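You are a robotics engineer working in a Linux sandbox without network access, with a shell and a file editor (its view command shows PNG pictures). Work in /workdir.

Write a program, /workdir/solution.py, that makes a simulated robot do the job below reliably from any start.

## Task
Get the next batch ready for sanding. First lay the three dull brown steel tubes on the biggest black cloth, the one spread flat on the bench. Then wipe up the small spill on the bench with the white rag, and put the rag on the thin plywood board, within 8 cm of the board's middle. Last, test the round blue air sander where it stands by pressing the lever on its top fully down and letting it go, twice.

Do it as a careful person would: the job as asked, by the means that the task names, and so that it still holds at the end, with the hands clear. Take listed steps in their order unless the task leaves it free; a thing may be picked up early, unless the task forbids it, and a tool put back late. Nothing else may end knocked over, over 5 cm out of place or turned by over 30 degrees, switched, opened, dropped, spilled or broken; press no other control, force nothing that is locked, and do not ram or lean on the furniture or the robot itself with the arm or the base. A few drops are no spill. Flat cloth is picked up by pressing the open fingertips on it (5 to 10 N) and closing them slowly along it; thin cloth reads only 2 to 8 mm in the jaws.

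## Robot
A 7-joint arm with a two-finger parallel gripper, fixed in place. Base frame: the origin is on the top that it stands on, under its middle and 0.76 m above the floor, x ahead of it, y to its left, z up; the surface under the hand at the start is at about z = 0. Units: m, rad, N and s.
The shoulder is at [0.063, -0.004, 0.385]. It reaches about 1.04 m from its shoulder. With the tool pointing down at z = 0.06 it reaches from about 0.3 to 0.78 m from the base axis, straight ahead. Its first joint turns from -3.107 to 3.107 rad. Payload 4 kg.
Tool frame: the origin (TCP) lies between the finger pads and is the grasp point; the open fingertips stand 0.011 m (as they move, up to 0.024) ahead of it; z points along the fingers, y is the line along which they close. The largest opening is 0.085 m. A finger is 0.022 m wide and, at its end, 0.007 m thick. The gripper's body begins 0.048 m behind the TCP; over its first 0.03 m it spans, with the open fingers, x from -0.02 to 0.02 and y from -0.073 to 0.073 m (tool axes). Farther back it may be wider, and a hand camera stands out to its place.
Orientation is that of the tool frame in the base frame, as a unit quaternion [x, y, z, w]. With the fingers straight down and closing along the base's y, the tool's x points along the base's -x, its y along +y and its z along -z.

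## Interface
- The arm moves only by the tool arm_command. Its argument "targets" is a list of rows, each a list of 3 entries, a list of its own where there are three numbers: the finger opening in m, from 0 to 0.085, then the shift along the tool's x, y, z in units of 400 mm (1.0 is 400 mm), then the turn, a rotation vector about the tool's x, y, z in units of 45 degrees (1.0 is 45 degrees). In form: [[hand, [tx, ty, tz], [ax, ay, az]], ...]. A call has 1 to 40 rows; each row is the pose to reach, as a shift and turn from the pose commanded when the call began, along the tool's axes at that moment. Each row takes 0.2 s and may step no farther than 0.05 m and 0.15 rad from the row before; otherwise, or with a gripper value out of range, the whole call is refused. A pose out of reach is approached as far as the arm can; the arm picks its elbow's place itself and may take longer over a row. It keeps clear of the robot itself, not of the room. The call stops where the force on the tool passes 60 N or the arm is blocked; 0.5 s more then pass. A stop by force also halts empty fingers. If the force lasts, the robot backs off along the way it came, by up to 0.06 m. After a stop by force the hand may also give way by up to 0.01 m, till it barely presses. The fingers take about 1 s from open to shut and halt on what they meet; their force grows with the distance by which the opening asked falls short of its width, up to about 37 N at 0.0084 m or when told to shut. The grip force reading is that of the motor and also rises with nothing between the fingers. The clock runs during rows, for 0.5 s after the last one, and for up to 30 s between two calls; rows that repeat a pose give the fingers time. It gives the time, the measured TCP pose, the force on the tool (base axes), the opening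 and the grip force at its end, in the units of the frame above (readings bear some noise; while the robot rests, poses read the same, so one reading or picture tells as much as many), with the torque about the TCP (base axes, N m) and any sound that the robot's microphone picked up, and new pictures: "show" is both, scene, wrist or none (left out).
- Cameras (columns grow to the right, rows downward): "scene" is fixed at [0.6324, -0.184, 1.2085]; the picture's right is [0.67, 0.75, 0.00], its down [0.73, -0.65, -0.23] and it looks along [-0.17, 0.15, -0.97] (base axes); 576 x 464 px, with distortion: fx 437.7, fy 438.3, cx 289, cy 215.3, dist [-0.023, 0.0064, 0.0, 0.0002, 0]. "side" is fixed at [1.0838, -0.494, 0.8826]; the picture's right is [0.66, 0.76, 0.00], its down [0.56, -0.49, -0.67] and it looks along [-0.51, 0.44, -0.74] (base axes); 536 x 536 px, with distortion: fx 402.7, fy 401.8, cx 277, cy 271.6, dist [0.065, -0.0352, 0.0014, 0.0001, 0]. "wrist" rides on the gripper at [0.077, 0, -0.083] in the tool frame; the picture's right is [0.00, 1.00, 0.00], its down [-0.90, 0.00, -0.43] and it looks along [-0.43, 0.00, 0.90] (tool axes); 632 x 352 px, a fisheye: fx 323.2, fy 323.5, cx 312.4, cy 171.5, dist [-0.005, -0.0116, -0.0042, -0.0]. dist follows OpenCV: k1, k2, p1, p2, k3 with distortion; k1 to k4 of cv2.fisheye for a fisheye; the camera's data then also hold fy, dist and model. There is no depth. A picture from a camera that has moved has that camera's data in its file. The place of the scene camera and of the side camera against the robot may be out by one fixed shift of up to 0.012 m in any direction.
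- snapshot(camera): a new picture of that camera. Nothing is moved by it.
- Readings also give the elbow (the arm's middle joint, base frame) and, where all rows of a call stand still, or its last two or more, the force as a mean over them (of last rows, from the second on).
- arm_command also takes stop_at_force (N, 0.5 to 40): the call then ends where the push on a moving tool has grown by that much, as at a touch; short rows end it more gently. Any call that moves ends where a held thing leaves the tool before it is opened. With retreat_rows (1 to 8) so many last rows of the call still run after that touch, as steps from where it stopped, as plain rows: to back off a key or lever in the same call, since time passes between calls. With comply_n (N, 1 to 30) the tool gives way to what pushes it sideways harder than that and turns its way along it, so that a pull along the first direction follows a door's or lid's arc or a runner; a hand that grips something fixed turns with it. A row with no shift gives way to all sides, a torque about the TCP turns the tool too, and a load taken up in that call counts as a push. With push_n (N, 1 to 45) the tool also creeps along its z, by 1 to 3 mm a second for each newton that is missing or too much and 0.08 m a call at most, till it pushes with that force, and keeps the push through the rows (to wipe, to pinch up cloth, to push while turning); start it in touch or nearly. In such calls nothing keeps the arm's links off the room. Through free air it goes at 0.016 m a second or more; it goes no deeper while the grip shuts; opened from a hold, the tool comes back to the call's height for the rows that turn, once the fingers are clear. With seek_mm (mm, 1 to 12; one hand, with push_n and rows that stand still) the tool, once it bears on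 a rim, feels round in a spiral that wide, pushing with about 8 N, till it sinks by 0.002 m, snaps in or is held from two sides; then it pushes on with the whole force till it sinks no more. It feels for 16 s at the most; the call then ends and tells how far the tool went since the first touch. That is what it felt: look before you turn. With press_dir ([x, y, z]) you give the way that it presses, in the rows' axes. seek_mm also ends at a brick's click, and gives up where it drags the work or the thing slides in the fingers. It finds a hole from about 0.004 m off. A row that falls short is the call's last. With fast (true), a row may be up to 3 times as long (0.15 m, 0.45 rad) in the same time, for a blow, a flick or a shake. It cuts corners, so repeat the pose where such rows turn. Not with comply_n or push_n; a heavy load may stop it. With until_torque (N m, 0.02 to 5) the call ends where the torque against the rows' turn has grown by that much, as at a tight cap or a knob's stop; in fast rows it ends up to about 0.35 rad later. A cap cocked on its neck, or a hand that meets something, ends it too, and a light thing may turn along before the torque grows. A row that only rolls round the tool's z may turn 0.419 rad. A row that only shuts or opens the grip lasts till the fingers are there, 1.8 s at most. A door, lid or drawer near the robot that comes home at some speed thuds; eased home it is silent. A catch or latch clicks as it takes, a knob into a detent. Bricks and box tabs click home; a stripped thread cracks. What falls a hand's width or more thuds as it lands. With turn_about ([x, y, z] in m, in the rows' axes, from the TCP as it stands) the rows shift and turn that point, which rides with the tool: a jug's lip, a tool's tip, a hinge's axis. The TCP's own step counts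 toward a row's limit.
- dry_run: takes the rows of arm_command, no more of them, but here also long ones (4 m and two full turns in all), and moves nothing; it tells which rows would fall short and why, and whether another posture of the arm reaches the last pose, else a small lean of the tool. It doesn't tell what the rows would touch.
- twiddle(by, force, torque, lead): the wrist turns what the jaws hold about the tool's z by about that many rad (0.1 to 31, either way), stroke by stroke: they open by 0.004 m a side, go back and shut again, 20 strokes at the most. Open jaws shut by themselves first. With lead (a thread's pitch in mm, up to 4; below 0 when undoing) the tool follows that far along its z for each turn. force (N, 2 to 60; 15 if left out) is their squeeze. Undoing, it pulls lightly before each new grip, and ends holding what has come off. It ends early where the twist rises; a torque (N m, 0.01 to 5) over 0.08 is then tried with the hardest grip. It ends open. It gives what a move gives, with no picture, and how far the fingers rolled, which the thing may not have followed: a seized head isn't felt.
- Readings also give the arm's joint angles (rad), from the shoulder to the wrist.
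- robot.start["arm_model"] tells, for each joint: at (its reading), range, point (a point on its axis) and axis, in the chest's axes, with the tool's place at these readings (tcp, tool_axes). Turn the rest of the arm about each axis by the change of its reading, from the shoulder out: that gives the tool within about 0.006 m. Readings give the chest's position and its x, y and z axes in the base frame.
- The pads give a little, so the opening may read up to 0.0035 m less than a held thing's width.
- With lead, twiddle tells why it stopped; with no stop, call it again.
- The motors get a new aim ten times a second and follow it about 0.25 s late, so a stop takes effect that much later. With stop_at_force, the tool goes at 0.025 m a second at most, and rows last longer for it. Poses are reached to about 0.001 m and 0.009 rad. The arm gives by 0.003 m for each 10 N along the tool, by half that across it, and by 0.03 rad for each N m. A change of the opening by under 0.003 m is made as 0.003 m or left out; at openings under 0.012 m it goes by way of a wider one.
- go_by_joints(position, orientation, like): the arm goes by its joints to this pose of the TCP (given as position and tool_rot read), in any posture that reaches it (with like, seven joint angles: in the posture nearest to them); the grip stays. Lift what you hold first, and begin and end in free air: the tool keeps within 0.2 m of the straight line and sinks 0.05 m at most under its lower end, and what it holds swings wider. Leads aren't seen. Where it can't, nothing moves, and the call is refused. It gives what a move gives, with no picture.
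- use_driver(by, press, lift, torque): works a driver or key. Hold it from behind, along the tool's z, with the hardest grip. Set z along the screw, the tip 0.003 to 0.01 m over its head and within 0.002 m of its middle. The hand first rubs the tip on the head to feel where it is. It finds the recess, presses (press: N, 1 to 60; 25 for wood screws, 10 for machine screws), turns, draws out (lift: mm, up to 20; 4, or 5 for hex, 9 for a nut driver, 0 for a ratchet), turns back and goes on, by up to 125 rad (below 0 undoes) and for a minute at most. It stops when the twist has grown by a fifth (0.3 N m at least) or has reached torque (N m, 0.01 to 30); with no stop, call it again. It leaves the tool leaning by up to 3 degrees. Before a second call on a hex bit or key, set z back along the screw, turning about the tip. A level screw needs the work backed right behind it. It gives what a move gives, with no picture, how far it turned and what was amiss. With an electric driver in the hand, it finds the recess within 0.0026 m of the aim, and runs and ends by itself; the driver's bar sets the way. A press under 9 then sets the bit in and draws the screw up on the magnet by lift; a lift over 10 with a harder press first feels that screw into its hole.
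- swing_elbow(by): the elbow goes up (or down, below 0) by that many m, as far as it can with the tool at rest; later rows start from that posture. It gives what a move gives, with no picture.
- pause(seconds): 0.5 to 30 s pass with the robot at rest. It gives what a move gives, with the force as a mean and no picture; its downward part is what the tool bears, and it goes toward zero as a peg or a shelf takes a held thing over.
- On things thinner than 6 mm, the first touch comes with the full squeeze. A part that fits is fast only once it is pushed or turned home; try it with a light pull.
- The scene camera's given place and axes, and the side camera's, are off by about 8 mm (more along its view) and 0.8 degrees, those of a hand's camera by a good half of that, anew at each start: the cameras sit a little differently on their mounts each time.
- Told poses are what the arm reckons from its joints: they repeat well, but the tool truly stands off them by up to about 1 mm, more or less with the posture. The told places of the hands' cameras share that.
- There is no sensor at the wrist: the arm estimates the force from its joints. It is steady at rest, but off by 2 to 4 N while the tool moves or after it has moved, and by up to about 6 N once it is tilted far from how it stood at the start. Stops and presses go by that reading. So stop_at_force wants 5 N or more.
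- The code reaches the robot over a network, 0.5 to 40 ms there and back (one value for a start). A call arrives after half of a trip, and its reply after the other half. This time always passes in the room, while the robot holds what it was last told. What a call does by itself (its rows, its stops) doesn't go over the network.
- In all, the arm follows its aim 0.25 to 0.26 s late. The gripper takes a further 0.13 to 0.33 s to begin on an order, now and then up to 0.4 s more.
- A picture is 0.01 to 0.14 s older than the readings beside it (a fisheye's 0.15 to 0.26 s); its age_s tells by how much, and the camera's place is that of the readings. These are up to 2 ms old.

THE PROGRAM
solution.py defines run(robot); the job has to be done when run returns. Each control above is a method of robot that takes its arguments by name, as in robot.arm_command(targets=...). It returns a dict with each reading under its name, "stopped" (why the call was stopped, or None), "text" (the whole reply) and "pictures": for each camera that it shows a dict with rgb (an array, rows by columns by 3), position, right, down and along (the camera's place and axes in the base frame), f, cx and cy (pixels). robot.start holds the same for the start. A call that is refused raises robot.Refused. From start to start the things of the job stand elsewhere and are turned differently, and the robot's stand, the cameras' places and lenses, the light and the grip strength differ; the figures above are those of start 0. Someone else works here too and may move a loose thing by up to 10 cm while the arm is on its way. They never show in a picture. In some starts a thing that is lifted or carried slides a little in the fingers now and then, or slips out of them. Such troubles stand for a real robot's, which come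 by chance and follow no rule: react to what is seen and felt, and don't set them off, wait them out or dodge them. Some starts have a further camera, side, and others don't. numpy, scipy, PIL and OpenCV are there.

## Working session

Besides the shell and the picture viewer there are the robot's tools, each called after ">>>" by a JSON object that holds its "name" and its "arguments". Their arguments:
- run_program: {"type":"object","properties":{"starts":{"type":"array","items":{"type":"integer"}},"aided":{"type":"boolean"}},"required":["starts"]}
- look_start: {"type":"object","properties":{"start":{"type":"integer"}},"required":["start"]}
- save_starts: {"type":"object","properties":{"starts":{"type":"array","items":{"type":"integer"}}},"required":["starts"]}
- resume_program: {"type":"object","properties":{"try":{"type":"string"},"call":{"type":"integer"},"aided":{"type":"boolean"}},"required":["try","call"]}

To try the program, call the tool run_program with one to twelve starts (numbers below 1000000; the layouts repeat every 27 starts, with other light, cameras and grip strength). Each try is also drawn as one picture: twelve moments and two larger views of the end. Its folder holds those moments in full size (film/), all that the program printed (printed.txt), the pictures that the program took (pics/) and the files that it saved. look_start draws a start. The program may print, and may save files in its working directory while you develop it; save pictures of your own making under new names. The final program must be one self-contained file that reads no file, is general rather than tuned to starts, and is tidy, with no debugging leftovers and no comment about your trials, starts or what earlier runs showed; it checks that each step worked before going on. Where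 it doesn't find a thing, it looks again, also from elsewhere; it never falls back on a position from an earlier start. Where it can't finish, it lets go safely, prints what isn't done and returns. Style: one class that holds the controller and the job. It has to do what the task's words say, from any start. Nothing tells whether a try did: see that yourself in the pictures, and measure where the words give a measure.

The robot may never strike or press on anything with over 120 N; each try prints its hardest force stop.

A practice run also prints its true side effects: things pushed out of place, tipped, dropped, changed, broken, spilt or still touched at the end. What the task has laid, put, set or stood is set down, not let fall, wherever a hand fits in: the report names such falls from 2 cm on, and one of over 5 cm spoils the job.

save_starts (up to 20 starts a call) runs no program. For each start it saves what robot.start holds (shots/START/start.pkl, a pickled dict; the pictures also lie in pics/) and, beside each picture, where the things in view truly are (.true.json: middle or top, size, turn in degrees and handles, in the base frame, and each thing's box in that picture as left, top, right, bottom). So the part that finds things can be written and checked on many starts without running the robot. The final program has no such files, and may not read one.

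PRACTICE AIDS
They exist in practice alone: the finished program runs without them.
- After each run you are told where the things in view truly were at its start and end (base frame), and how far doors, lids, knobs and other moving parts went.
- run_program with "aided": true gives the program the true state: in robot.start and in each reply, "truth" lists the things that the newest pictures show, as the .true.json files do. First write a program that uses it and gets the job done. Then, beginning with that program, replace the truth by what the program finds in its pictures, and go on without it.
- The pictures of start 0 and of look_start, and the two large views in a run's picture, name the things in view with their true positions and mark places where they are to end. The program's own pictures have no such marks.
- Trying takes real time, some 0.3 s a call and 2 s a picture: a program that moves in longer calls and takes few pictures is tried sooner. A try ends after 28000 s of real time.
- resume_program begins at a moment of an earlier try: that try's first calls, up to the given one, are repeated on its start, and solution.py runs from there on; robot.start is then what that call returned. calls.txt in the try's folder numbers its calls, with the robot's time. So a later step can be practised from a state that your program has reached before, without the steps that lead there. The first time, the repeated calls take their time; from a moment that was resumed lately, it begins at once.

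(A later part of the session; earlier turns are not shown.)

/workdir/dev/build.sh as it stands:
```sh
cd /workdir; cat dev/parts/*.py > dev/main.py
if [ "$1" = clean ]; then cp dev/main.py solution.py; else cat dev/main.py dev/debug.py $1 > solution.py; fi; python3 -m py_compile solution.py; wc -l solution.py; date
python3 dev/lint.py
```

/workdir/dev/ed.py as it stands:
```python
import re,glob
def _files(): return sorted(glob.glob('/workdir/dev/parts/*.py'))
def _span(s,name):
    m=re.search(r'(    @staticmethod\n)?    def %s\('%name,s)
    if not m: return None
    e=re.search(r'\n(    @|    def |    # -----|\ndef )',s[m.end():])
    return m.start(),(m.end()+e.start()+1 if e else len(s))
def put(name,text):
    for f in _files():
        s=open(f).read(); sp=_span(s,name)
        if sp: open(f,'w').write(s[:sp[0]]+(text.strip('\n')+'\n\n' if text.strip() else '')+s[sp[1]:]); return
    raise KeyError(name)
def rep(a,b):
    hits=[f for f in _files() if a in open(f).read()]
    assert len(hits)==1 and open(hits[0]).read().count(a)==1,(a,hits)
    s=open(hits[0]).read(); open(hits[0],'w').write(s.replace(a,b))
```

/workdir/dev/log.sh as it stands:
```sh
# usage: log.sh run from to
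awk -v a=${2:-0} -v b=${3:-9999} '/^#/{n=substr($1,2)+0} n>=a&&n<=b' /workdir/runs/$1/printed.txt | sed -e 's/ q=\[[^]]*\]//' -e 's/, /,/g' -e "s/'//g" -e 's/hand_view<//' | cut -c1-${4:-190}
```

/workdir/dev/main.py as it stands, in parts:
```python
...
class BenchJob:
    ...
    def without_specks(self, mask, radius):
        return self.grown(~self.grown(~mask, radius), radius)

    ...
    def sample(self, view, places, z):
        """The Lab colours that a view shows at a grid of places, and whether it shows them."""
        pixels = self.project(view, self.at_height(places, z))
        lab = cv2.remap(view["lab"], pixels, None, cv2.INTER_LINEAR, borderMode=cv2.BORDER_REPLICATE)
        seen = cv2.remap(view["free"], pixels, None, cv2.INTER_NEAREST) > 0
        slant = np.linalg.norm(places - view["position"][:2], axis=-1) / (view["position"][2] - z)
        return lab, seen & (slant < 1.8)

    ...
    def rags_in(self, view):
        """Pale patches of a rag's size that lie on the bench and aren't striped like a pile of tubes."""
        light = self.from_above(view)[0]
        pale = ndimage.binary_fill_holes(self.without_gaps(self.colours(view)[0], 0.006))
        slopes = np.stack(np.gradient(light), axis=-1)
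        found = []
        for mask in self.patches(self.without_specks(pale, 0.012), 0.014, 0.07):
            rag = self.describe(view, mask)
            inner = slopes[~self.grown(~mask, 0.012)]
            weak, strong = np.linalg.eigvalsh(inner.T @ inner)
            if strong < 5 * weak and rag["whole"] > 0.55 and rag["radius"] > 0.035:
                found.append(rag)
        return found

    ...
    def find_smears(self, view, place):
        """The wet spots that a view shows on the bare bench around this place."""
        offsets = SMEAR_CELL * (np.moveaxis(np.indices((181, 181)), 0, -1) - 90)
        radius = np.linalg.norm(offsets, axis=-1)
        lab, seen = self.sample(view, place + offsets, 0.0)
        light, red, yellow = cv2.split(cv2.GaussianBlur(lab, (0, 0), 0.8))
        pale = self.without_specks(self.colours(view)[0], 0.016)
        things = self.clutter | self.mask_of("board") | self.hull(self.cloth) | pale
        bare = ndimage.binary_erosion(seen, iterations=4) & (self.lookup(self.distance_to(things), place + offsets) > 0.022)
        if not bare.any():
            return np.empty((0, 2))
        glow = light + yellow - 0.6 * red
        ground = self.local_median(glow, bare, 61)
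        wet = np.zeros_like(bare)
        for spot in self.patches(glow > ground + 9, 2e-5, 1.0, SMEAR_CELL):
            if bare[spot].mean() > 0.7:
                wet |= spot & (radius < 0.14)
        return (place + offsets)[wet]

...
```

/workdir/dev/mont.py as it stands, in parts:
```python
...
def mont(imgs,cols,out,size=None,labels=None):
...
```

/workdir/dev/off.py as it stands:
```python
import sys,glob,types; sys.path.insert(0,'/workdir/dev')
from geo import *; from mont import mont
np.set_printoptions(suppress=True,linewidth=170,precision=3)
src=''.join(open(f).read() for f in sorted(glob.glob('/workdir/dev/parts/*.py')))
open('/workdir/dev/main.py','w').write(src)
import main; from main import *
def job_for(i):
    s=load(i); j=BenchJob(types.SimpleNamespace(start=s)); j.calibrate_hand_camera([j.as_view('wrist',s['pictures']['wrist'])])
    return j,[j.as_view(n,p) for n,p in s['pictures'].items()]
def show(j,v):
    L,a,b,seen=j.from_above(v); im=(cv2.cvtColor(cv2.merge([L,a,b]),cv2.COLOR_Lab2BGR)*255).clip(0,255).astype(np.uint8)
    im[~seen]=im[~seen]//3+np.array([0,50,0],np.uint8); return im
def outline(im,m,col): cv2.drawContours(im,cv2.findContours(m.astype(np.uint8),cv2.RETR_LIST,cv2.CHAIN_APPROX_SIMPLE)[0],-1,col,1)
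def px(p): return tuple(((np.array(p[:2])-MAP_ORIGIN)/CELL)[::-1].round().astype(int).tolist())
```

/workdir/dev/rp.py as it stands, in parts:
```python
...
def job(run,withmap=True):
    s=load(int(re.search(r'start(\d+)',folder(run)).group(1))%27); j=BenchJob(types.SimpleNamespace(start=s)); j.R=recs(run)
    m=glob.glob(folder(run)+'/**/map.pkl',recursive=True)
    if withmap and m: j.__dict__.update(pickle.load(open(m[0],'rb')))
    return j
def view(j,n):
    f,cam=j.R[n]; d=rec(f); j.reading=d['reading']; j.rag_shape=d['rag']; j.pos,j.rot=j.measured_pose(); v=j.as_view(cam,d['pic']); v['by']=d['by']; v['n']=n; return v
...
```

```bash
cd /workdir && ls runs | tail -8 && bash dev/log.sh 010_start2 0 240 170 | grep -v "sight_along\|plan_grasp" | head -330
```

```text
008_start8
008_start9
009_start8
009_start9
010_start11
010_start2
010_start5
010_start9
#1 travel<survey t=4.3 p=[0.3859,0.4102,0.4772] F=[1.1,-0.3,-1.9] w=0.0852 
#3 look all_views<survey<map_bench
#5 travel<survey t=7.6 p=[0.6448,-0.0006,0.4768] F=[1.0,1.1,0.0] w=0.0852 
#7 look all_views<survey<map_bench
#9 travel<survey t=10.8 p=[0.367,-0.3875,0.4758] F=[1.5,0.0,-1.1] w=0.0852 
#11 look all_views<survey<map_bench
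   > find board {centre: [0.4687,0.1564],whole: 1.0,area: 0.0322,score: 0.9424}
   > find rag {centre: [0.4858,-0.2883],whole: 1.0,area: 0.042,score: 1.3412}
   > find spill {centre: [0.6021,-0.1296],whole: 1.0,area: 0.0032,score: 1.3286}
   > find sander {centre: [0.8218,-0.1009],whole: 1.0,area: 0.0067,score: 1.3124}
   > update_tubes  [[0.4096,0.0441,134.5,0.8],[0.4019,0.0054,132.5,0.6],[0.1813,0.3253,166.8,0.6]]
   > map_bench  [[0.028,0.02,0.0],[-0.0017,-0.0036,0.0033],[-0.012,0.004,0.0]]
#13 travel<approach_tube t=22.6 p=[0.4303,0.0228,0.1947] F=[-0.3,-1.3,-1.1] w=0.0852 
#14 look correct_tube<approach_tube
#15 travel<approach_tube t=24.6 p=[0.4201,0.0346,0.0647] F=[2.5,0.1,-0.7] w=0.0281 
#16 look correct_tube<approach_tube
#17 grip_tube<move_tube t=25.5 p=[0.4199,0.0336,0.0417] F=[0.8,-0.4,-0.7] w=0.0281 
#18 glide<touch t=27.4 p=[0.4202,0.0335,0.0235] F=[1.4,1.4,0.8] w=0.0281 [touch]
#19 grip_tube<move_tube t=29.8 p=[0.4196,0.0329,0.025] F=[1.6,-0.5,1.2] w=0.0124 
   > grip_tube  True
#20 move_tube<lay_tubes t=34.9 p=[0.2212,-0.3403,0.0654] F=[1.6,0.5,-0.6] w=0.0124 
#21 glide<touch t=37.9 p=[0.2211,-0.3396,0.0256] F=[0.5,0.5,-0.7] w=0.0124 [touch]
#22 move_tube<lay_tubes t=39.6 p=[0.2213,-0.3399,0.0256] F=[0.2,0.9,-2.5] w=0.0275 
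#23 travel<look_for_tubes t=41.9 p=[0.2311,-0.3701,0.3452] F=[0.7,0.4,-1.3] w=0.0852 
#25 look all_views<look_for_tubes<lay_tubes
   > update_tubes  [[0.2129,-0.3305,129.9,0.8],[0.4005,0.0041,132.9,0.6],[0.1813,0.3253,166.8,0.6]]
#27 travel<approach_tube t=49.2 p=[0.1807,0.325,0.1947] F=[2.2,-0.4,-0.5] w=0.0852 
#28 look correct_tube<approach_tube
#29 travel<approach_tube t=51.2 p=[0.1798,0.3186,0.0653] F=[-0.1,0.5,-1.6] w=0.0284 
#30 look correct_tube<approach_tube
#31 grip_tube<move_tube t=52.1 p=[0.1799,0.3187,0.0423] F=[0.9,0.9,-1.2] w=0.0284 
#32 glide<touch t=54.0 p=[0.1805,0.3192,0.0237] F=[0.9,1.1,0.0] w=0.0281 [touch]
#33 grip_tube<move_tube t=56.3 p=[0.1797,0.3201,0.0258] F=[1.4,0.6,-0.9] w=0.0124 
   > grip_tube  True
#34 move_tube<lay_tubes t=64.1 p=[0.2472,-0.3032,0.0647] F=[1.7,0.2,-2.2] w=0.0124 
#35 glide<touch t=67.0 p=[0.2479,-0.3047,0.0265] F=[1.6,0.0,-2.1] w=0.0124 [touch]
#36 move_tube<lay_tubes t=69.0 p=[0.2476,-0.3044,0.0265] F=[1.1,1.1,-2.6] w=0.0284 
#37 travel<look_for_tubes t=71.5 p=[0.2724,-0.3435,0.3442] F=[1.1,0.2,-1.2] w=0.0852 
#39 look all_views<look_for_tubes<lay_tubes
   > update_tubes  [[0.2518,-0.3082,129.7,0.7],[0.2126,-0.3302,129.8,0.8],[0.4005,0.0041,132.9,0.6]]
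#41 travel<approach_tube t=76.3 p=[0.4069,-0.0026,0.1942] F=[1.9,-0.6,-0.5] w=0.0852 
#42 look correct_tube<approach_tube
#43 travel<approach_tube t=77.7 p=[0.4041,0.0029,0.0643] F=[0.9,-0.1,-0.4] w=0.0275 
#44 look correct_tube<approach_tube
#45 grip_tube<move_tube t=78.7 p=[0.402,0.0042,0.0419] F=[1.8,0.8,-1.2] w=0.0275 
#46 glide<touch t=80.5 p=[0.402,0.0052,0.0244] F=[1.2,1.6,-0.3] w=0.0275 [touch]
#47 grip_tube<move_tube t=82.9 p=[0.4022,0.0038,0.0261] F=[1.3,-1.0,-1.9] w=0.0124 
   > grip_tube  True
#48 move_tube<lay_tubes t=88.1 p=[0.1651,-0.3411,0.0653] F=[1.8,0.4,-1.2] w=0.0124 
#49 glide<touch t=91.1 p=[0.1651,-0.3415,0.0265] F=[0.2,-0.6,-1.9] w=0.0124 [touch]
#50 move_tube<lay_tubes t=92.8 p=[0.1653,-0.3415,0.0265] F=[1.7,0.5,-0.7] w=0.0275 
#51 travel<look_for_tubes t=95.1 p=[0.178,-0.3857,0.3446] F=[0.4,-1.3,-0.8] w=0.0852 
#53 look all_views<look_for_tubes<lay_tubes
   > update_tubes  [[0.1659,-0.343,129.7,0.7],[0.2149,-0.3329,129.9,0.8],[0.2541,-0.3109,129.8,0.7]]
   > lay_tubes  True
#55 travel<inspect t=100.3 p=[0.5837,-0.1243,0.2579] F=[1.9,1.2,-1.8] w=0.0852 
#56 look inspect<wipe_spill
   > find spill {centre: [0.6019,-0.1343],whole: 1.0,area: 0.0031,score: 2.2648}
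#57 travel<inspect t=102.6 p=[0.4902,0.1649,0.3477] F=[1.0,1.4,-1.4] w=0.0852 
#58 look inspect<wipe_spill
   > find board {centre: [0.4708,0.1548],whole: 1.0,area: 0.0323,score: 1.7945}
#59 travel<inspect t=105.8 p=[0.4905,-0.2918,0.3774] F=[0.0,1.0,0.1] w=0.0852 
#60 look inspect<pick_rag
   > find rag {centre: [0.4841,-0.2867],whole: 1.0,area: 0.0427,score: 1.6889}
   > plan_pinch  [[0.528,-0.256],0.5467]
#61 travel<pinch t=108.4 p=[0.5278,-0.2553,0.093] F=[0.7,1.3,-0.3] w=0.0604 
#62 look pinch<pick_rag
   > still_there  True
#63 glide<pinch t=109.3 p=[0.5275,-0.2554,0.0489] F=[0.4,0.7,-1.6] w=0.0604 
#64 glide<touch t=111.8 p=[0.5285,-0.2555,0.02] F=[1.8,0.9,1.7] w=0.0604 [touch]
#65 pinch<pick_rag t=120.1 p=[0.5297,-0.2562,0.0252] F=[0.6,1.4,7.0] w=0.0024 
#66 glide<pick_rag t=121.2 p=[0.5276,-0.2559,0.0407] F=[0.9,0.2,-0.3] w=0.0024 
#67 glide<pick_rag t=122.7 p=[0.5785,-0.22,0.0293] F=[0.7,0.1,0.1] w=0.0024 
#68 set_opening<release_rag t=124.4 p=[0.5784,-0.2199,0.0289] F=[-0.5,-0.2,-0.7] w=0.06 
#69 travel<inspect t=127.3 p=[0.5345,-0.2497,0.3778] F=[3.5,0.9,-0.3] w=0.0852 
#70 look inspect<pick_rag
   > find rag {centre: [0.5375,-0.2457],whole: 1.0,area: 0.0362,score: 1.6912}
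   > plan_pinch  [[0.536,-0.248],0.5669]
#71 travel<pinch t=129.7 p=[0.5361,-0.2473,0.0935] F=[1.1,-0.1,-2.1] w=0.06 
#72 look pinch<pick_rag
   > still_there  True
#73 glide<pinch t=130.6 p=[0.5365,-0.2478,0.0482] F=[-0.1,-0.9,-1.9] w=0.06 
#74 glide<touch t=133.2 p=[0.5372,-0.2477,0.0202] F=[0.3,-0.2,0.0] w=0.06 [touch]
#75 pinch<pick_rag t=141.7 p=[0.5378,-0.2476,0.0251] F=[0.2,0.1,7.3] w=0.0056 
#76 glide<pick_rag t=143.0 p=[0.536,-0.2472,0.071] F=[0.3,1.0,-1.9] w=0.0048 
#77 travel<pick_rag t=144.9 p=[0.5363,-0.2485,0.2034] F=[2.1,0.1,-1.2] w=0.0048 
   > rag_yaw  0.6571
#78 travel<rub t=146.5 p=[0.6525,-0.1474,0.203] F=[0.4,0.1,-2.0] w=0.0048 
#79 glide<rub t=148.2 p=[0.6526,-0.1473,0.041] F=[0.0,1.6,0.0] w=0.0048 
#80 glide<touch t=150.0 p=[0.6537,-0.1472,0.0286] F=[1.8,0.8,2.0] w=0.0048 [touch]
#81 rub<wipe_spill t=158.5 p=[0.6286,-0.143,0.027] F=[-0.9,-2.3,8.4] w=0.0053 
#82 rub<wipe_spill t=167.0 p=[0.6239,-0.158,0.0267] F=[-1.3,-0.6,8.6] w=0.0048 
#83 rub<wipe_spill t=170.7 p=[0.6148,-0.1428,0.0269] F=[-1.4,-2.7,8.5] w=0.0048 
#84 glide<rub t=172.4 p=[0.6129,-0.1412,0.2025] F=[0.2,0.2,-1.8] w=0.0048 
#85 look look_past_rag<wipe_spill
#86 travel<look_past_rag t=174.0 p=[0.707,-0.2398,0.2339] F=[1.3,1.1,-0.5] w=0.0048 
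#87 look look_past_rag<wipe_spill
   > find_smears  arr(7,2)
   > wipe_spill  True
#88 look look_past_rag<put_rag_on_board
#89 travel<look_past_rag t=176.2 p=[0.6117,0.0142,0.2336] F=[0.6,0.2,-1.6] w=0.0048 
#90 look look_past_rag<put_rag_on_board
   > refit_board  [0.4708,0.1548]
   > rag_yaw  0.0604
#91 travel<lower_rag_onto_board t=178.0 p=[0.467,0.1559,0.2038] F=[2.1,0.6,-0.4] w=0.0053 
#93 look all_views<lower_rag_onto_board<put_rag_on_board
   > refit_board  [0.4708,0.1548]
#95 lower_rag_onto_board<put_rag_on_board t=180.1 p=[0.4676,0.156,0.0507] F=[0.3,0.8,-1.1] w=0.0053 
#96 glide<touch t=181.8 p=[0.4683,0.1565,0.038] F=[1.4,-0.9,2.5] w=0.0053 [touch]
#97 set_opening<release_rag t=183.8 p=[0.4669,0.1563,0.0374] F=[0.2,0.2,0.0] w=0.0604 
#98 travel<inspect t=186.5 p=[0.501,0.1667,0.3957] F=[1.4,1.5,-2.5] w=0.0852 
#99 look inspect<put_rag_on_board
   > find rag None
#101 look all_views<inspect<put_rag_on_board
   > find rag {centre: [0.4472,0.1741],whole: 1.0,area: 0.0145,score: 0.9627}
#103 travel<inspect t=187.6 p=[0.4805,0.1891,0.3957] F=[0.7,-1.5,-0.1] w=0.0852 
#104 look inspect<put_rag_on_board
   > find rag None
#106 look all_views<inspect<put_rag_on_board
   > find rag {centre: [0.4473,0.1741],whole: 1.0,area: 0.0145,score: 0.9627}
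#108 travel<inspect t=188.8 p=[0.4808,0.1887,0.3955] F=[0.6,-1.5,0.0] w=0.0852 
#109 look inspect<put_rag_on_board
   > find rag None
#111 look all_views<inspect<put_rag_on_board
   > find rag {centre: [0.4476,0.1742],whole: 1.0,area: 0.0145,score: 0.9626}
#114 look all_views<put_rag_on_board<run
   > refit_board  [0.4708,0.1548]
   > put_rag_on_board  True
#116 travel<check_work t=191.8 p=[0.5859,-0.1315,0.2966] F=[1.6,0.7,-0.8] w=0.0852 
#117 look check_work<run
   > find_smears  arr(22,2)
#118 travel<inspect t=194.3 p=[0.4767,0.1869,0.3753] F=[1.7,-1.1,-1.2] w=0.0852 
#119 look inspect<pick_rag
   > find rag None
#121 look all_views<inspect<pick_rag
   > find rag {centre: [0.4504,0.1749],whole: 1.0,area: 0.015,score: 0.9617}
#123 travel<inspect t=195.5 p=[0.4809,0.189,0.3768] F=[-0.1,1.5,-0.7] w=0.0852 
#124 look inspect<pick_rag
   > find rag {centre: [0.4433,0.1808],whole: 1.0,area: 0.0142,score: 1.6737}
   > plan_pinch  [[0.44,0.184],1.7599]
#125 travel<pinch t=198.3 p=[0.4401,0.1851,0.094] F=[0.5,-0.1,-0.8] w=0.0604 
#126 look pinch<pick_rag
   > still_there  True
#127 glide<pinch t=199.2 p=[0.4397,0.185,0.0494] F=[1.6,0.7,-0.2] w=0.0604 
#128 glide<touch t=201.2 p=[0.4407,0.1853,0.0302] F=[1.6,0.3,2.7] w=0.0604 [touch]
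#129 pinch<pick_rag t=209.5 p=[0.4423,0.1862,0.0358] F=[2.7,0.7,7.3] w=0.0065 
#130 glide<pick_rag t=210.8 p=[0.4402,0.1848,0.0828] F=[2.1,1.4,-1.9] w=0.0048 
#131 travel<pick_rag t=212.3 p=[0.4405,0.1844,0.2037] F=[1.7,0.1,-1.5] w=0.0048 
   > rag_yaw  1.0786
#132 travel<rub t=214.8 p=[0.521,-0.1041,0.2032] F=[0.7,1.2,-0.5] w=0.0048 
#133 glide<rub t=216.5 p=[0.5203,-0.1032,0.0409] F=[0.1,-0.2,-0.6] w=0.0048 
#134 glide<touch t=218.3 p=[0.5218,-0.103,0.0279] F=[1.8,0.4,2.6] w=0.0048 [touch]
#135 rub<wipe_spill t=226.8 p=[0.4968,-0.1001,0.0265] F=[0.6,-1.2,7.7] w=0.0048 
#136 rub<wipe_spill t=235.3 p=[0.4918,-0.1147,0.0267] F=[-2.3,-2.3,8.2] w=0.0048 
#137 rub<wipe_spill t=239.0 p=[0.4822,-0.0989,0.0267] F=[-1.4,-2.0,7.1] w=0.0048 
#138 glide<rub t=240.8 p=[0.4819,-0.0982,0.2039] F=[1.4,-0.4,-2.8] w=0.0048 
#139 look look_past_rag<wipe_spill
#140 travel<look_past_rag t=243.0 p=[0.7381,-0.1904,0.2331] F=[0.7,-0.3,-1.8] w=0.0048 
#141 look look_past_rag<wipe_spill
   > find_smears  arr(10,2)
   > wipe_spill  True
#142 look look_past_rag<put_rag_on_board
#143 travel<look_past_rag t=245.2 p=[0.612,0.0146,0.2336] F=[0.8,0.6,-0.3] w=0.0048 
#144 look look_past_rag<put_rag_on_board
   > refit_board  [0.4708,0.1548]
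   > rag_yaw  0.9604
#145 travel<lower_rag_onto_board t=247.0 p=[0.4683,0.1622,0.2041] F=[1.6,1.0,-1.0] w=0.0048 
#147 look all_views<lower_rag_onto_board<put_rag_on_board
   > refit_board  [0.4708,0.1548]
#149 lower_rag_onto_board<put_rag_on_board t=249.3 p=[0.4683,0.1629,0.05] F=[0.3,0.6,-0.8] w=0.0048 
#150 glide<touch t=251.1 p=[0.4694,0.1629,0.0366] F=[1.2,-0.3,2.4] w=0.0048 [touch]
#151 set_opening<release_rag t=252.8 p=[0.4684,0.1625,0.0361] F=[2.3,-0.2,-0.1] w=0.06 
#152 travel<inspect t=255.5 p=[0.5007,0.1672,0.3965] F=[0.0,1.0,-0.4] w=0.0852 
#153 look inspect<put_rag_on_board
   > find rag None
#155 look all_views<inspect<put_rag_on_board
   > find rag {centre: [0.478,0.1499],whole: 1.0,area: 0.0157,score: 0.9344}
#157 travel<inspect t=256.6 p=[0.5073,0.1596,0.3964] F=[0.3,1.8,-0.1] w=0.0852 
#158 look inspect<put_rag_on_board
   > find rag {centre: [0.4753,0.1563],whole: 1.0,area: 0.0145,score: 1.6147}
#160 look all_views<put_rag_on_board<check_work
   > refit_board  [0.4708,0.1548]
   > put_rag_on_board  True
#162 travel<check_work t=259.2 p=[0.5863,-0.1316,0.2968] F=[2.6,1.0,-0.6] w=0.0852 
#163 look check_work<run
   > find_smears  arr(28,2)
#164 travel<inspect t=261.6 p=[0.5007,0.1656,0.376] F=[1.9,0.8,-1.2] w=0.0852 
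#165 look inspect<pick_rag
   > find rag None
#167 look all_views<inspect<pick_rag
   > find rag {centre: [0.4783,0.1501],whole: 1.0,area: 0.0156,score: 0.9344}
#169 travel<inspect t=262.7 p=[0.5046,0.1587,0.3765] F=[1.8,1.5,-1.4] w=0.0852 
#170 look inspect<pick_rag
   > find rag None
#172 look all_views<inspect<pick_rag
   > find rag {centre: [0.4781,0.1501],whole: 1.0,area: 0.0156,score: 0.9345}
#174 travel<inspect t=263.9 p=[0.5045,0.1589,0.3766] F=[1.9,1.5,-1.4] w=0.0852 
#175 look inspect<pick_rag
   > find rag None
#177 look all_views<inspect<pick_rag
   > find rag {centre: [0.4781,0.1501],whole: 1.0,area: 0.0156,score: 0.9345}
   > plan_pinch  [[0.48,0.152],1.3944]
#179 travel<pinch t=266.4 p=[0.4792,0.1519,0.0929] F=[0.8,-0.3,-2.4] w=0.0604 
#180 look pinch<pick_rag
   > still_there  True
#181 glide<pinch t=267.4 p=[0.4797,0.1518,0.0484] F=[1.7,0.8,-1.7] w=0.0604 
#182 glide<touch t=269.3 p=[0.4794,0.152,0.0313] F=[-0.1,1.3,1.9] w=0.0604 [touch]
#183 pinch<pick_rag t=273.2 p=[0.4811,0.1517,0.0371] F=[2.8,0.6,5.7] w=0.0071 
#184 glide<pick_rag t=274.5 p=[0.4799,0.1513,0.0837] F=[1.5,-0.5,-2.2] w=0.0065 
#185 travel<pick_rag t=276.0 p=[0.4801,0.1526,0.2039] F=[1.7,1.0,-0.7] w=0.0065 
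   > rag_yaw  0.7739
#186 travel<rub t=278.1 p=[0.5207,-0.1063,0.2036] F=[0.6,1.2,-0.7] w=0.0068 
#187 glide<rub t=279.8 p=[0.5212,-0.1052,0.0408] F=[0.4,0.2,-0.6] w=0.0068 
#188 glide<touch t=281.5 p=[0.5216,-0.1061,0.0293] F=[0.0,1.4,1.4] w=0.0068 [touch]
#189 rub<wipe_spill t=290.0 p=[0.4967,-0.1024,0.0276] F=[1.2,-2.8,6.3] w=0.0068 
#190 rub<wipe_spill t=298.5 p=[0.4911,-0.1168,0.0277] F=[-1.2,-1.9,9.2] w=0.0068 
#191 rub<wipe_spill t=302.2 p=[0.4817,-0.1023,0.0276] F=[-1.5,-1.8,8.0] w=0.0068 
#192 glide<rub t=304.1 p=[0.4813,-0.1002,0.2045] F=[2.1,0.5,-1.7] w=0.0065 
#193 look look_past_rag<wipe_spill
#194 travel<look_past_rag t=305.6 p=[0.427,0.0423,0.2336] F=[2.5,-0.4,-1.6] w=0.0068 
#195 look look_past_rag<wipe_spill
   > find_smears  []
   > wipe_spill  True
#196 look look_past_rag<put_rag_on_board
#197 travel<look_past_rag t=307.6 p=[0.6477,-0.022,0.2332] F=[0.9,1.2,-1.5] w=0.0065 
#198 look look_past_rag<put_rag_on_board
   > refit_board  [0.4708,0.1548]
   > rag_yaw  1.1604
#199 travel<lower_rag_onto_board t=309.9 p=[0.4741,0.1557,0.2039] F=[3.0,0.7,0.7] w=0.0065 
#201 look all_views<lower_rag_onto_board<put_rag_on_board
   > refit_board  [0.4708,0.1548]
#203 lower_rag_onto_board<put_rag_on_board t=312.2 p=[0.4741,0.1554,0.0503] F=[1.7,0.0,-0.1] w=0.0065 
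#204 glide<touch t=313.9 p=[0.4751,0.1557,0.0376] F=[1.0,-0.4,2.2] w=0.0065 [touch]
#205 set_opening<release_rag t=315.9 p=[0.4746,0.1557,0.0371] F=[1.5,0.3,0.1] w=0.06 
#206 travel<inspect t=318.5 p=[0.5016,0.1662,0.3966] F=[1.1,0.0,-0.4] w=0.0852 
#207 look inspect<put_rag_on_board
   > find rag None
#209 look all_views<inspect<put_rag_on_board
   > find rag {centre: [0.4784,0.1486],whole: 1.0,area: 0.0141,score: 0.9334}
#211 travel<inspect t=319.6 p=[0.5077,0.1579,0.3954] F=[1.0,1.1,-1.5] w=0.0852 
#212 look inspect<put_rag_on_board
   > find rag None
#214 look all_views<inspect<put_rag_on_board
   > find rag {centre: [0.4784,0.1485],whole: 1.0,area: 0.0141,score: 0.9334}
#216 travel<inspect t=320.8 p=[0.5075,0.158,0.3957] F=[1.0,1.2,-1.5] w=0.0852 
#217 look inspect<put_rag_on_board
   > find rag None
#219 look all_views<inspect<put_rag_on_board
   > find rag {centre: [0.4785,0.1486],whole: 1.0,area: 0.0142,score: 0.9334}
#222 look all_views<put_rag_on_board<check_work
   > refit_board  [0.4708,0.1548]
   > put_rag_on_board  True
#224 travel<check_work t=323.8 p=[0.5862,-0.1311,0.2969] F=[1.5,1.9,-0.4] w=0.0852 
#225 look check_work<run
   > find_smears  arr(14,2)
#226 travel<look_for_tubes t=326.7 p=[0.2655,-0.3906,0.3451] F=[1.9,0.9,-1.0] w=0.0852 
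#228 look all_views<look_for_tubes<check_work
   > update_tubes  [[0.2136,-0.3312,129.9,0.8],[0.2533,-0.3101,129.6,0.7],[0.1667,-0.3437,129.6,0.7]]
   > lay_tubes  True
#230 travel<inspect t=333.6 p=[0.795,-0.0977,0.2762] F=[-0.1,1.2,-0.7] w=0.0852 
#231 look inspect<hover_over_lever
   > find sander None
#233 look all_views<inspect<hover_over_lever
   > find sander {centre: [0.7957,-0.0966],whole: 1.0,area: 0.0055,score: 0.517}
#235 travel<inspect t=335.4 p=[0.7698,-0.0936,0.2765] F=[0.3,1.1,-0.2] w=0.0852 
#236 look inspect<hover_over_lever
   > find sander {centre: [0.808,-0.1054],whole: 1.0,area: 0.0034,score: 1.6629}
#237 look hover_over_lever<test_sander
   > find_lever_pad  [0.8315,-0.1149]
#238 travel<hover_over_lever t=337.3 p=[0.8119,-0.1121,0.1829] F=[1.7,1.9,-0.1] w=0.0 
#239 look hover_over_lever<test_sander
   > find_lever_pad  [0.8354,-0.1137]
#240 glide<press_lever t=338.7 p=[0.829,-0.1125,0.1457] F=[0.6,0.4,1.1] w=0.0 
```

View /workdir/runs/010_start2/film.png

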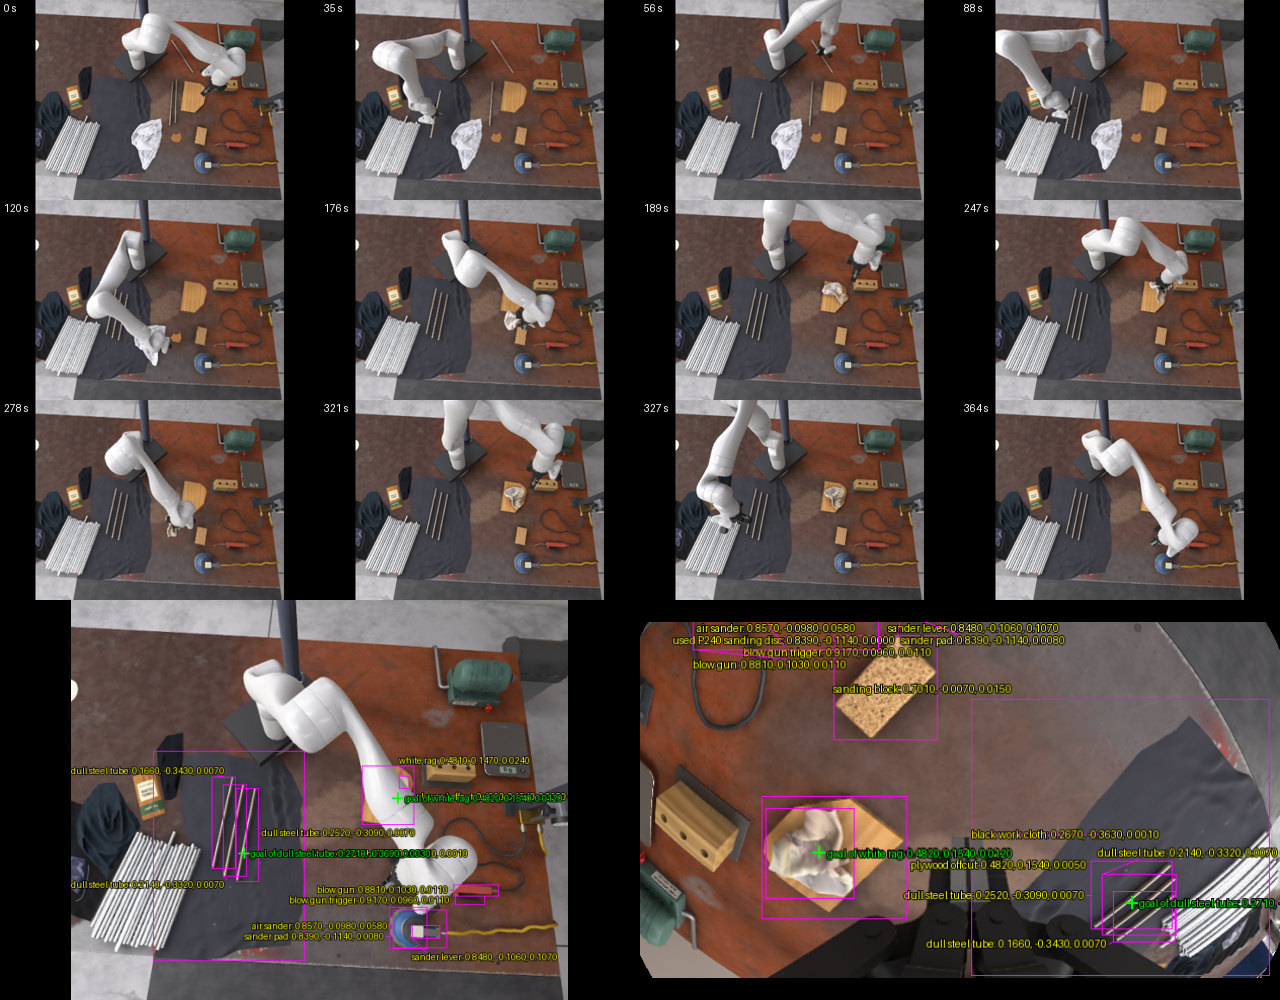

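```bash
cd /workdir && cat dev/rp.py dev/t8.py; grep -n "find_smears" -B2 runs/010_start{5,9,11}/printed.txt | cut -c1-120
```

```text
from off import *
import os,re
def folder(n): return n if os.path.isdir(n) else glob.glob(f'/workdir/runs/{n}')[0]
def recs(run):
    out={}
    for f in sorted(glob.glob(folder(run)+'/**/v*.pkl',recursive=True)):
        n,cam=re.search(r'v(\d+)_(\w+)\.pkl',f).groups(); out[int(n)]=(f,cam)
    return out
def rec(f):
    d=pickle.load(open(f,'rb')); d['pic']['rgb']=cv2.imdecode(np.frombuffer(d['jpg'],np.uint8),1); return d
def job(run,withmap=True):
    s=load(int(re.search(r'start(\d+)',folder(run)).group(1))%27); j=BenchJob(types.SimpleNamespace(start=s)); j.R=recs(run)
    m=glob.glob(folder(run)+'/**/map.pkl',recursive=True)
    if withmap and m: j.__dict__.update(pickle.load(open(m[0],'rb')))
    return j
def view(j,n):
    f,cam=j.R[n]; d=rec(f); j.reading=d['reading']; j.rag_shape=d['rag']; j.pos,j.rot=j.measured_pose(); v=j.as_view(cam,d['pic']); v['by']=d['by']; v['n']=n; return v
def mosaic(j,V):
    W=[j.from_above(v)[3]*j.sharpness(v,j.grid)**4 for v in V]; T=np.maximum(sum(W),1e-12)
    lab=sum(w[...,None]*cv2.merge(j.from_above(v)[:3]) for w,v in zip(W,V))/T[...,None]
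    return (cv2.cvtColor(lab.astype(np.float32),cv2.COLOR_Lab2BGR)*255).clip(0,255).astype(np.uint8)
def draw(j,im):
    outline(im,j.cloth,(255,255,0)); outline(im,j.clutter,(0,0,255))
    for t in j.things.values(): outline(im,t['mask'],(0,255,0))
    for t in j.tubes: P=j.along_tube(t['centre'],t['angle']); cv2.line(im,px(P[0]),px(P[-1]),(255,0,255),1)
    return im
from rp import *
j=job('007_start0'); ims=[]
def ov(v,wet):
    im=v['rgb'][...,::-1].copy(); outline(im,v['free']==0,(0,255,0))
    for p in j.project(v,j.at_height(wet,0.0)).reshape(-1,2): cv2.circle(im,p.astype(int).tolist(),0,(255,0,255),-1)
    return im
for n in (66,85,87,104):
    v=view(j,n); wet=j.find_smears(v,j.things['spill']['centre']); print(n,len(wet)); ims.append(ov(v,wet))
for f in sorted(glob.glob('/workdir/runs/00[45]_start0/pics/*wrist.json')):
    p=loadpic(f[:-5]); 
    Rm=np.array([-0.9026*p['down']-0.4305*p['along'],p['right'],-0.4305*p['down']+0.9026*p['along']]).T; R=Rotation.from_matrix(Rm)
    j.reading=dict(j.reading,position=p['position']-R.apply([.077,0,-.083]),tool_rot=R.as_quat(),width=0.002); j.rag_shape=np.zeros((1,2))
    v=j.as_view('wrist',p); wet=j.find_smears(v,j.things['spill']['centre']); print(f[-30:],len(wet)); ims.append(ov(v,wet))
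mont(ims[:12],3,'/workdir/view/a.jpg',size=(500,279))
runs/010_start5/printed.txt-108-#86 travel<look_past_rag t=169.5 p=[0.6141, 0.045, 0.2332] F=[-1.3, 2.2, -0.4] w=0.0019 
runs/010_start5/printed.txt-109-#87 look hand_view<look_past_rag<wipe_spill
runs/010_start5/printed.txt:110:   > find_smears  []
--
runs/010_start5/printed.txt-141-#116 travel<check_work t=189.5 p=[0.4605, -0.0348, 0.2971] F=[-0.7, 2.0, 0.4] w=0.0851 q
runs/010_start5/printed.txt-142-#117 look hand_view<check_work<run
runs/010_start5/printed.txt:143:   > find_smears  []
--
runs/010_start9/printed.txt-121-#98 travel<look_past_rag t=189.3 p=[0.5185, -0.0009, 0.2319] F=[-0.7, -0.9, -1.8] w=0.00
runs/010_start9/printed.txt-122-#99 look hand_view<look_past_rag<wipe_spill
runs/010_start9/printed.txt:123:   > find_smears  arr(12, 2)
--
runs/010_start9/printed.txt-142-#115 travel<check_work t=205.9 p=[0.3854, -0.0933, 0.2928] F=[-0.1, 0.8, -1.2] w=0.0851 
runs/010_start9/printed.txt-143-#116 look hand_view<check_work<run
runs/010_start9/printed.txt:144:   > find_smears  []
--
runs/010_start11/printed.txt-108-#86 travel<look_past_rag t=172.2 p=[0.5078, 0.0982, 0.2333] F=[-0.7, -1.2, 1.2] w=0.004
runs/010_start11/printed.txt-109-#87 look hand_view<look_past_rag<wipe_spill
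runs/010_start11/printed.txt:110:   > find_smears  []
--
runs/010_start11/printed.txt-129-#103 travel<check_work t=189.9 p=[0.3846, -0.0938, 0.293] F=[0.1, -0.3, 1.8] w=0.085 q=
runs/010_start11/printed.txt-130-#104 look hand_view<check_work<run
runs/010_start11/printed.txt:131:   > find_smears  arr(7, 2)
```

```bash
cd /workdir/dev && cat > t9.py <<'E'
from rp import *
import sys
ims=[]
for a in sys.argv[1:]:
    run,ns=a.split(':'); j=job(run)
    for n in map(int,ns.split(',')):
        v=view(j,n); c=j.things['spill']['centre']; wet=j.find_smears(v,c)
        off=0.001*(np.moveaxis(np.indices((321,321)),0,-1)-160)
        lab,seen=j.sample(v,c+off,0.0); im=(cv2.cvtColor(lab,cv2.COLOR_Lab2BGR)*255*1.6).clip(0,255).astype(np.uint8); im[~seen]//=2
        m=np.zeros(seen.shape,np.uint8)
        for p in wet: cv2.circle(m,np.round((p-c)[::-1]/0.001+160).astype(int).tolist(),5,1,-1)
        outline(im,m>0,(255,0,255))
        if len(wet):
            l,_=j.sample(v,wet[None],0.0); ring=(cv2.dilate(m,np.ones((31,31)))>0)&(m==0)&seen
            print(run,n,len(wet),np.median(l[0],0).round(1),np.median(lab[ring],0).round(1))
        cv2.putText(im,f'{run[4:]} {n} {len(wet)}',(3,14),0,0.45,(255,255,255)); ims.append(im)
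mont(ims,4,'/workdir/view/a.jpg',size=(321,321))
E
python3 t9.py 010_start2:56,87,117,163,225 010_start9:99,116 010_start11:104 010_start5:87,117
```

```text
010_start2 56 871 [63.4 20.7 42.1] [42.4 10.6 10.1]
010_start2 87 16 [44.3  9.4 11.9] [42.4  9.5 10.8]
010_start2 117 29 [49.9 11.1 12.9] [47.5 10.7 11.9]
010_start2 163 40 [51.2 11.2 13.5] [49.1 11.  12.1]
010_start2 225 27 [48.5 10.7 12.9] [47.  10.5 11.9]
010_start9 99 8 [44.6  4.3 -3.3] [30.1  5.   1.4]
010_start11 104 21 [46.1  8.3  9.1] [43.8  8.3  8.3]
```

View /workdir/view/a.jpg

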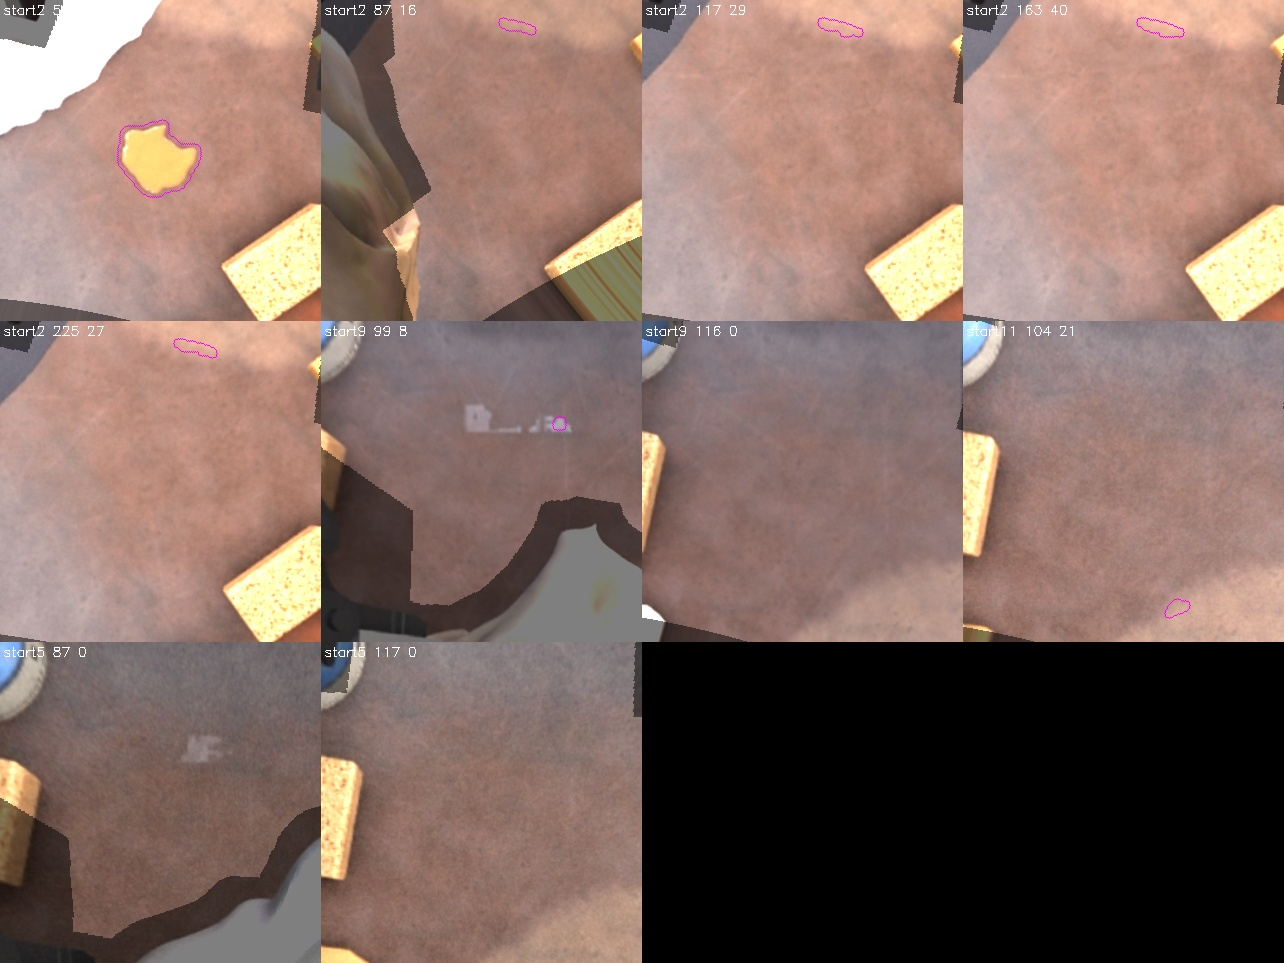

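```bash
cd /workdir/dev && cat > /tmp/e1.py <<'E'
from ed import *
rep('''            if bare[spot].mean() > 0.7:
                wet |= spot & (radius < 0.14)
''','''            rim = ndimage.binary_dilation(spot, iterations=5) & ~ndimage.binary_dilation(spot, iterations=2)
            brighter, yellower = (np.median(layer[spot]) - np.median(layer[rim]) for layer in (glow, yellow))
            if bare[spot].mean() > 0.7 and brighter > 9 and yellower > 3:
                wet |= spot & (radius < 0.14)
''')
rep('''"""The wet spots that a view shows on the bare bench around this place."""''','''"""The sharp-edged, yellowish spots that a view shows on the bare bench around this place."""''')
rep('''self.without_specks(pale, 0.012), 0.014, 0.07):''','''self.without_specks(pale, 0.012), 0.007, 0.07):''')
rep('''            if strong < 5 * weak and rag["whole"] > 0.55 and rag["radius"] > 0.035:
''','''            if strong < 5 * weak and rag["whole"] > 0.55 and rag["radius"] > 0.028:
                rag["score"] *= np.interp(rag["area"], [0.007, 0.025], [0.1, 1.0])
''')
E
PYTHONPATH=. python3 /tmp/e1.py && bash build.sh && python3 t9.py 010_start2:56,87,117,163,225 010_start9:99,116 010_start11:104 010_start5:87,117 && python3 t8.py; cat t3.py; cat off.py | head -40
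```

```text
1401 solution.py
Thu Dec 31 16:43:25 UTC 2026
UNDEFINED run {'refusal'}

010_start2 56 871 [63.4 20.7 42.1] [42.4 10.6 10.1]
010_start2 117 29 [49.9 11.1 12.9] [47.5 10.7 11.9]
010_start2 163 40 [51.2 11.2 13.5] [49.1 11.  12.1]
66 869
85 0
87 0
104 0
004_start0/pics/031_wrist.json 0
004_start0/pics/033_wrist.json 0
004_start0/pics/034_wrist.json 0
004_start0/pics/035_wrist.json 0
004_start0/pics/036_wrist.json 0
004_start0/pics/038_wrist.json 0
004_start0/pics/043_wrist.json 0
004_start0/pics/044_wrist.json 110
004_start0/pics/045_wrist.json 0
004_start0/pics/053_wrist.json 0
004_start0/pics/054_wrist.json 0
005_start0/pics/032_wrist.json 0
005_start0/pics/034_wrist.json 690
005_start0/pics/041_wrist.json 0
005_start0/pics/047_wrist.json 66
005_start0/pics/054_wrist.json 0
from rp import *
ims=[];labs=[]
for r in sys.argv[1:]:
    j=job(r); V=[view(j,n) for n in j.R if n<=12]; j.tubes=[]; j.things={}; j.take_stock(V); ims.append(draw(j,mosaic(j,V))); labs.append(r[-8:])
mont(ims,3,'/workdir/view/a.jpg',labels=labs)
import sys,glob,types; sys.path.insert(0,'/workdir/dev')
from geo import *; from mont import mont
np.set_printoptions(suppress=True,linewidth=170,precision=3)
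src=''.join(open(f).read() for f in sorted(glob.glob('/workdir/dev/parts/*.py')))
open('/workdir/dev/main.py','w').write(src)
import main; from main import *
def job_for(i):
    s=load(i); j=BenchJob(types.SimpleNamespace(start=s)); j.calibrate_hand_camera([j.as_view('wrist',s['pictures']['wrist'])])
    return j,[j.as_view(n,p) for n,p in s['pictures'].items()]
def show(j,v):
    L,a,b,seen=j.from_above(v); im=(cv2.cvtColor(cv2.merge([L,a,b]),cv2.COLOR_Lab2BGR)*255).clip(0,255).astype(np.uint8)
    im[~seen]=im[~seen]//3+np.array([0,50,0],np.uint8); return im
def outline(im,m,col): cv2.drawContours(im,cv2.findContours(m.astype(np.uint8),cv2.RETR_LIST,cv2.CHAIN_APPROX_SIMPLE)[0],-1,col,1)
def px(p): return tuple(((np.array(p[:2])-MAP_ORIGIN)/CELL)[::-1].round().astype(int).tolist())
```

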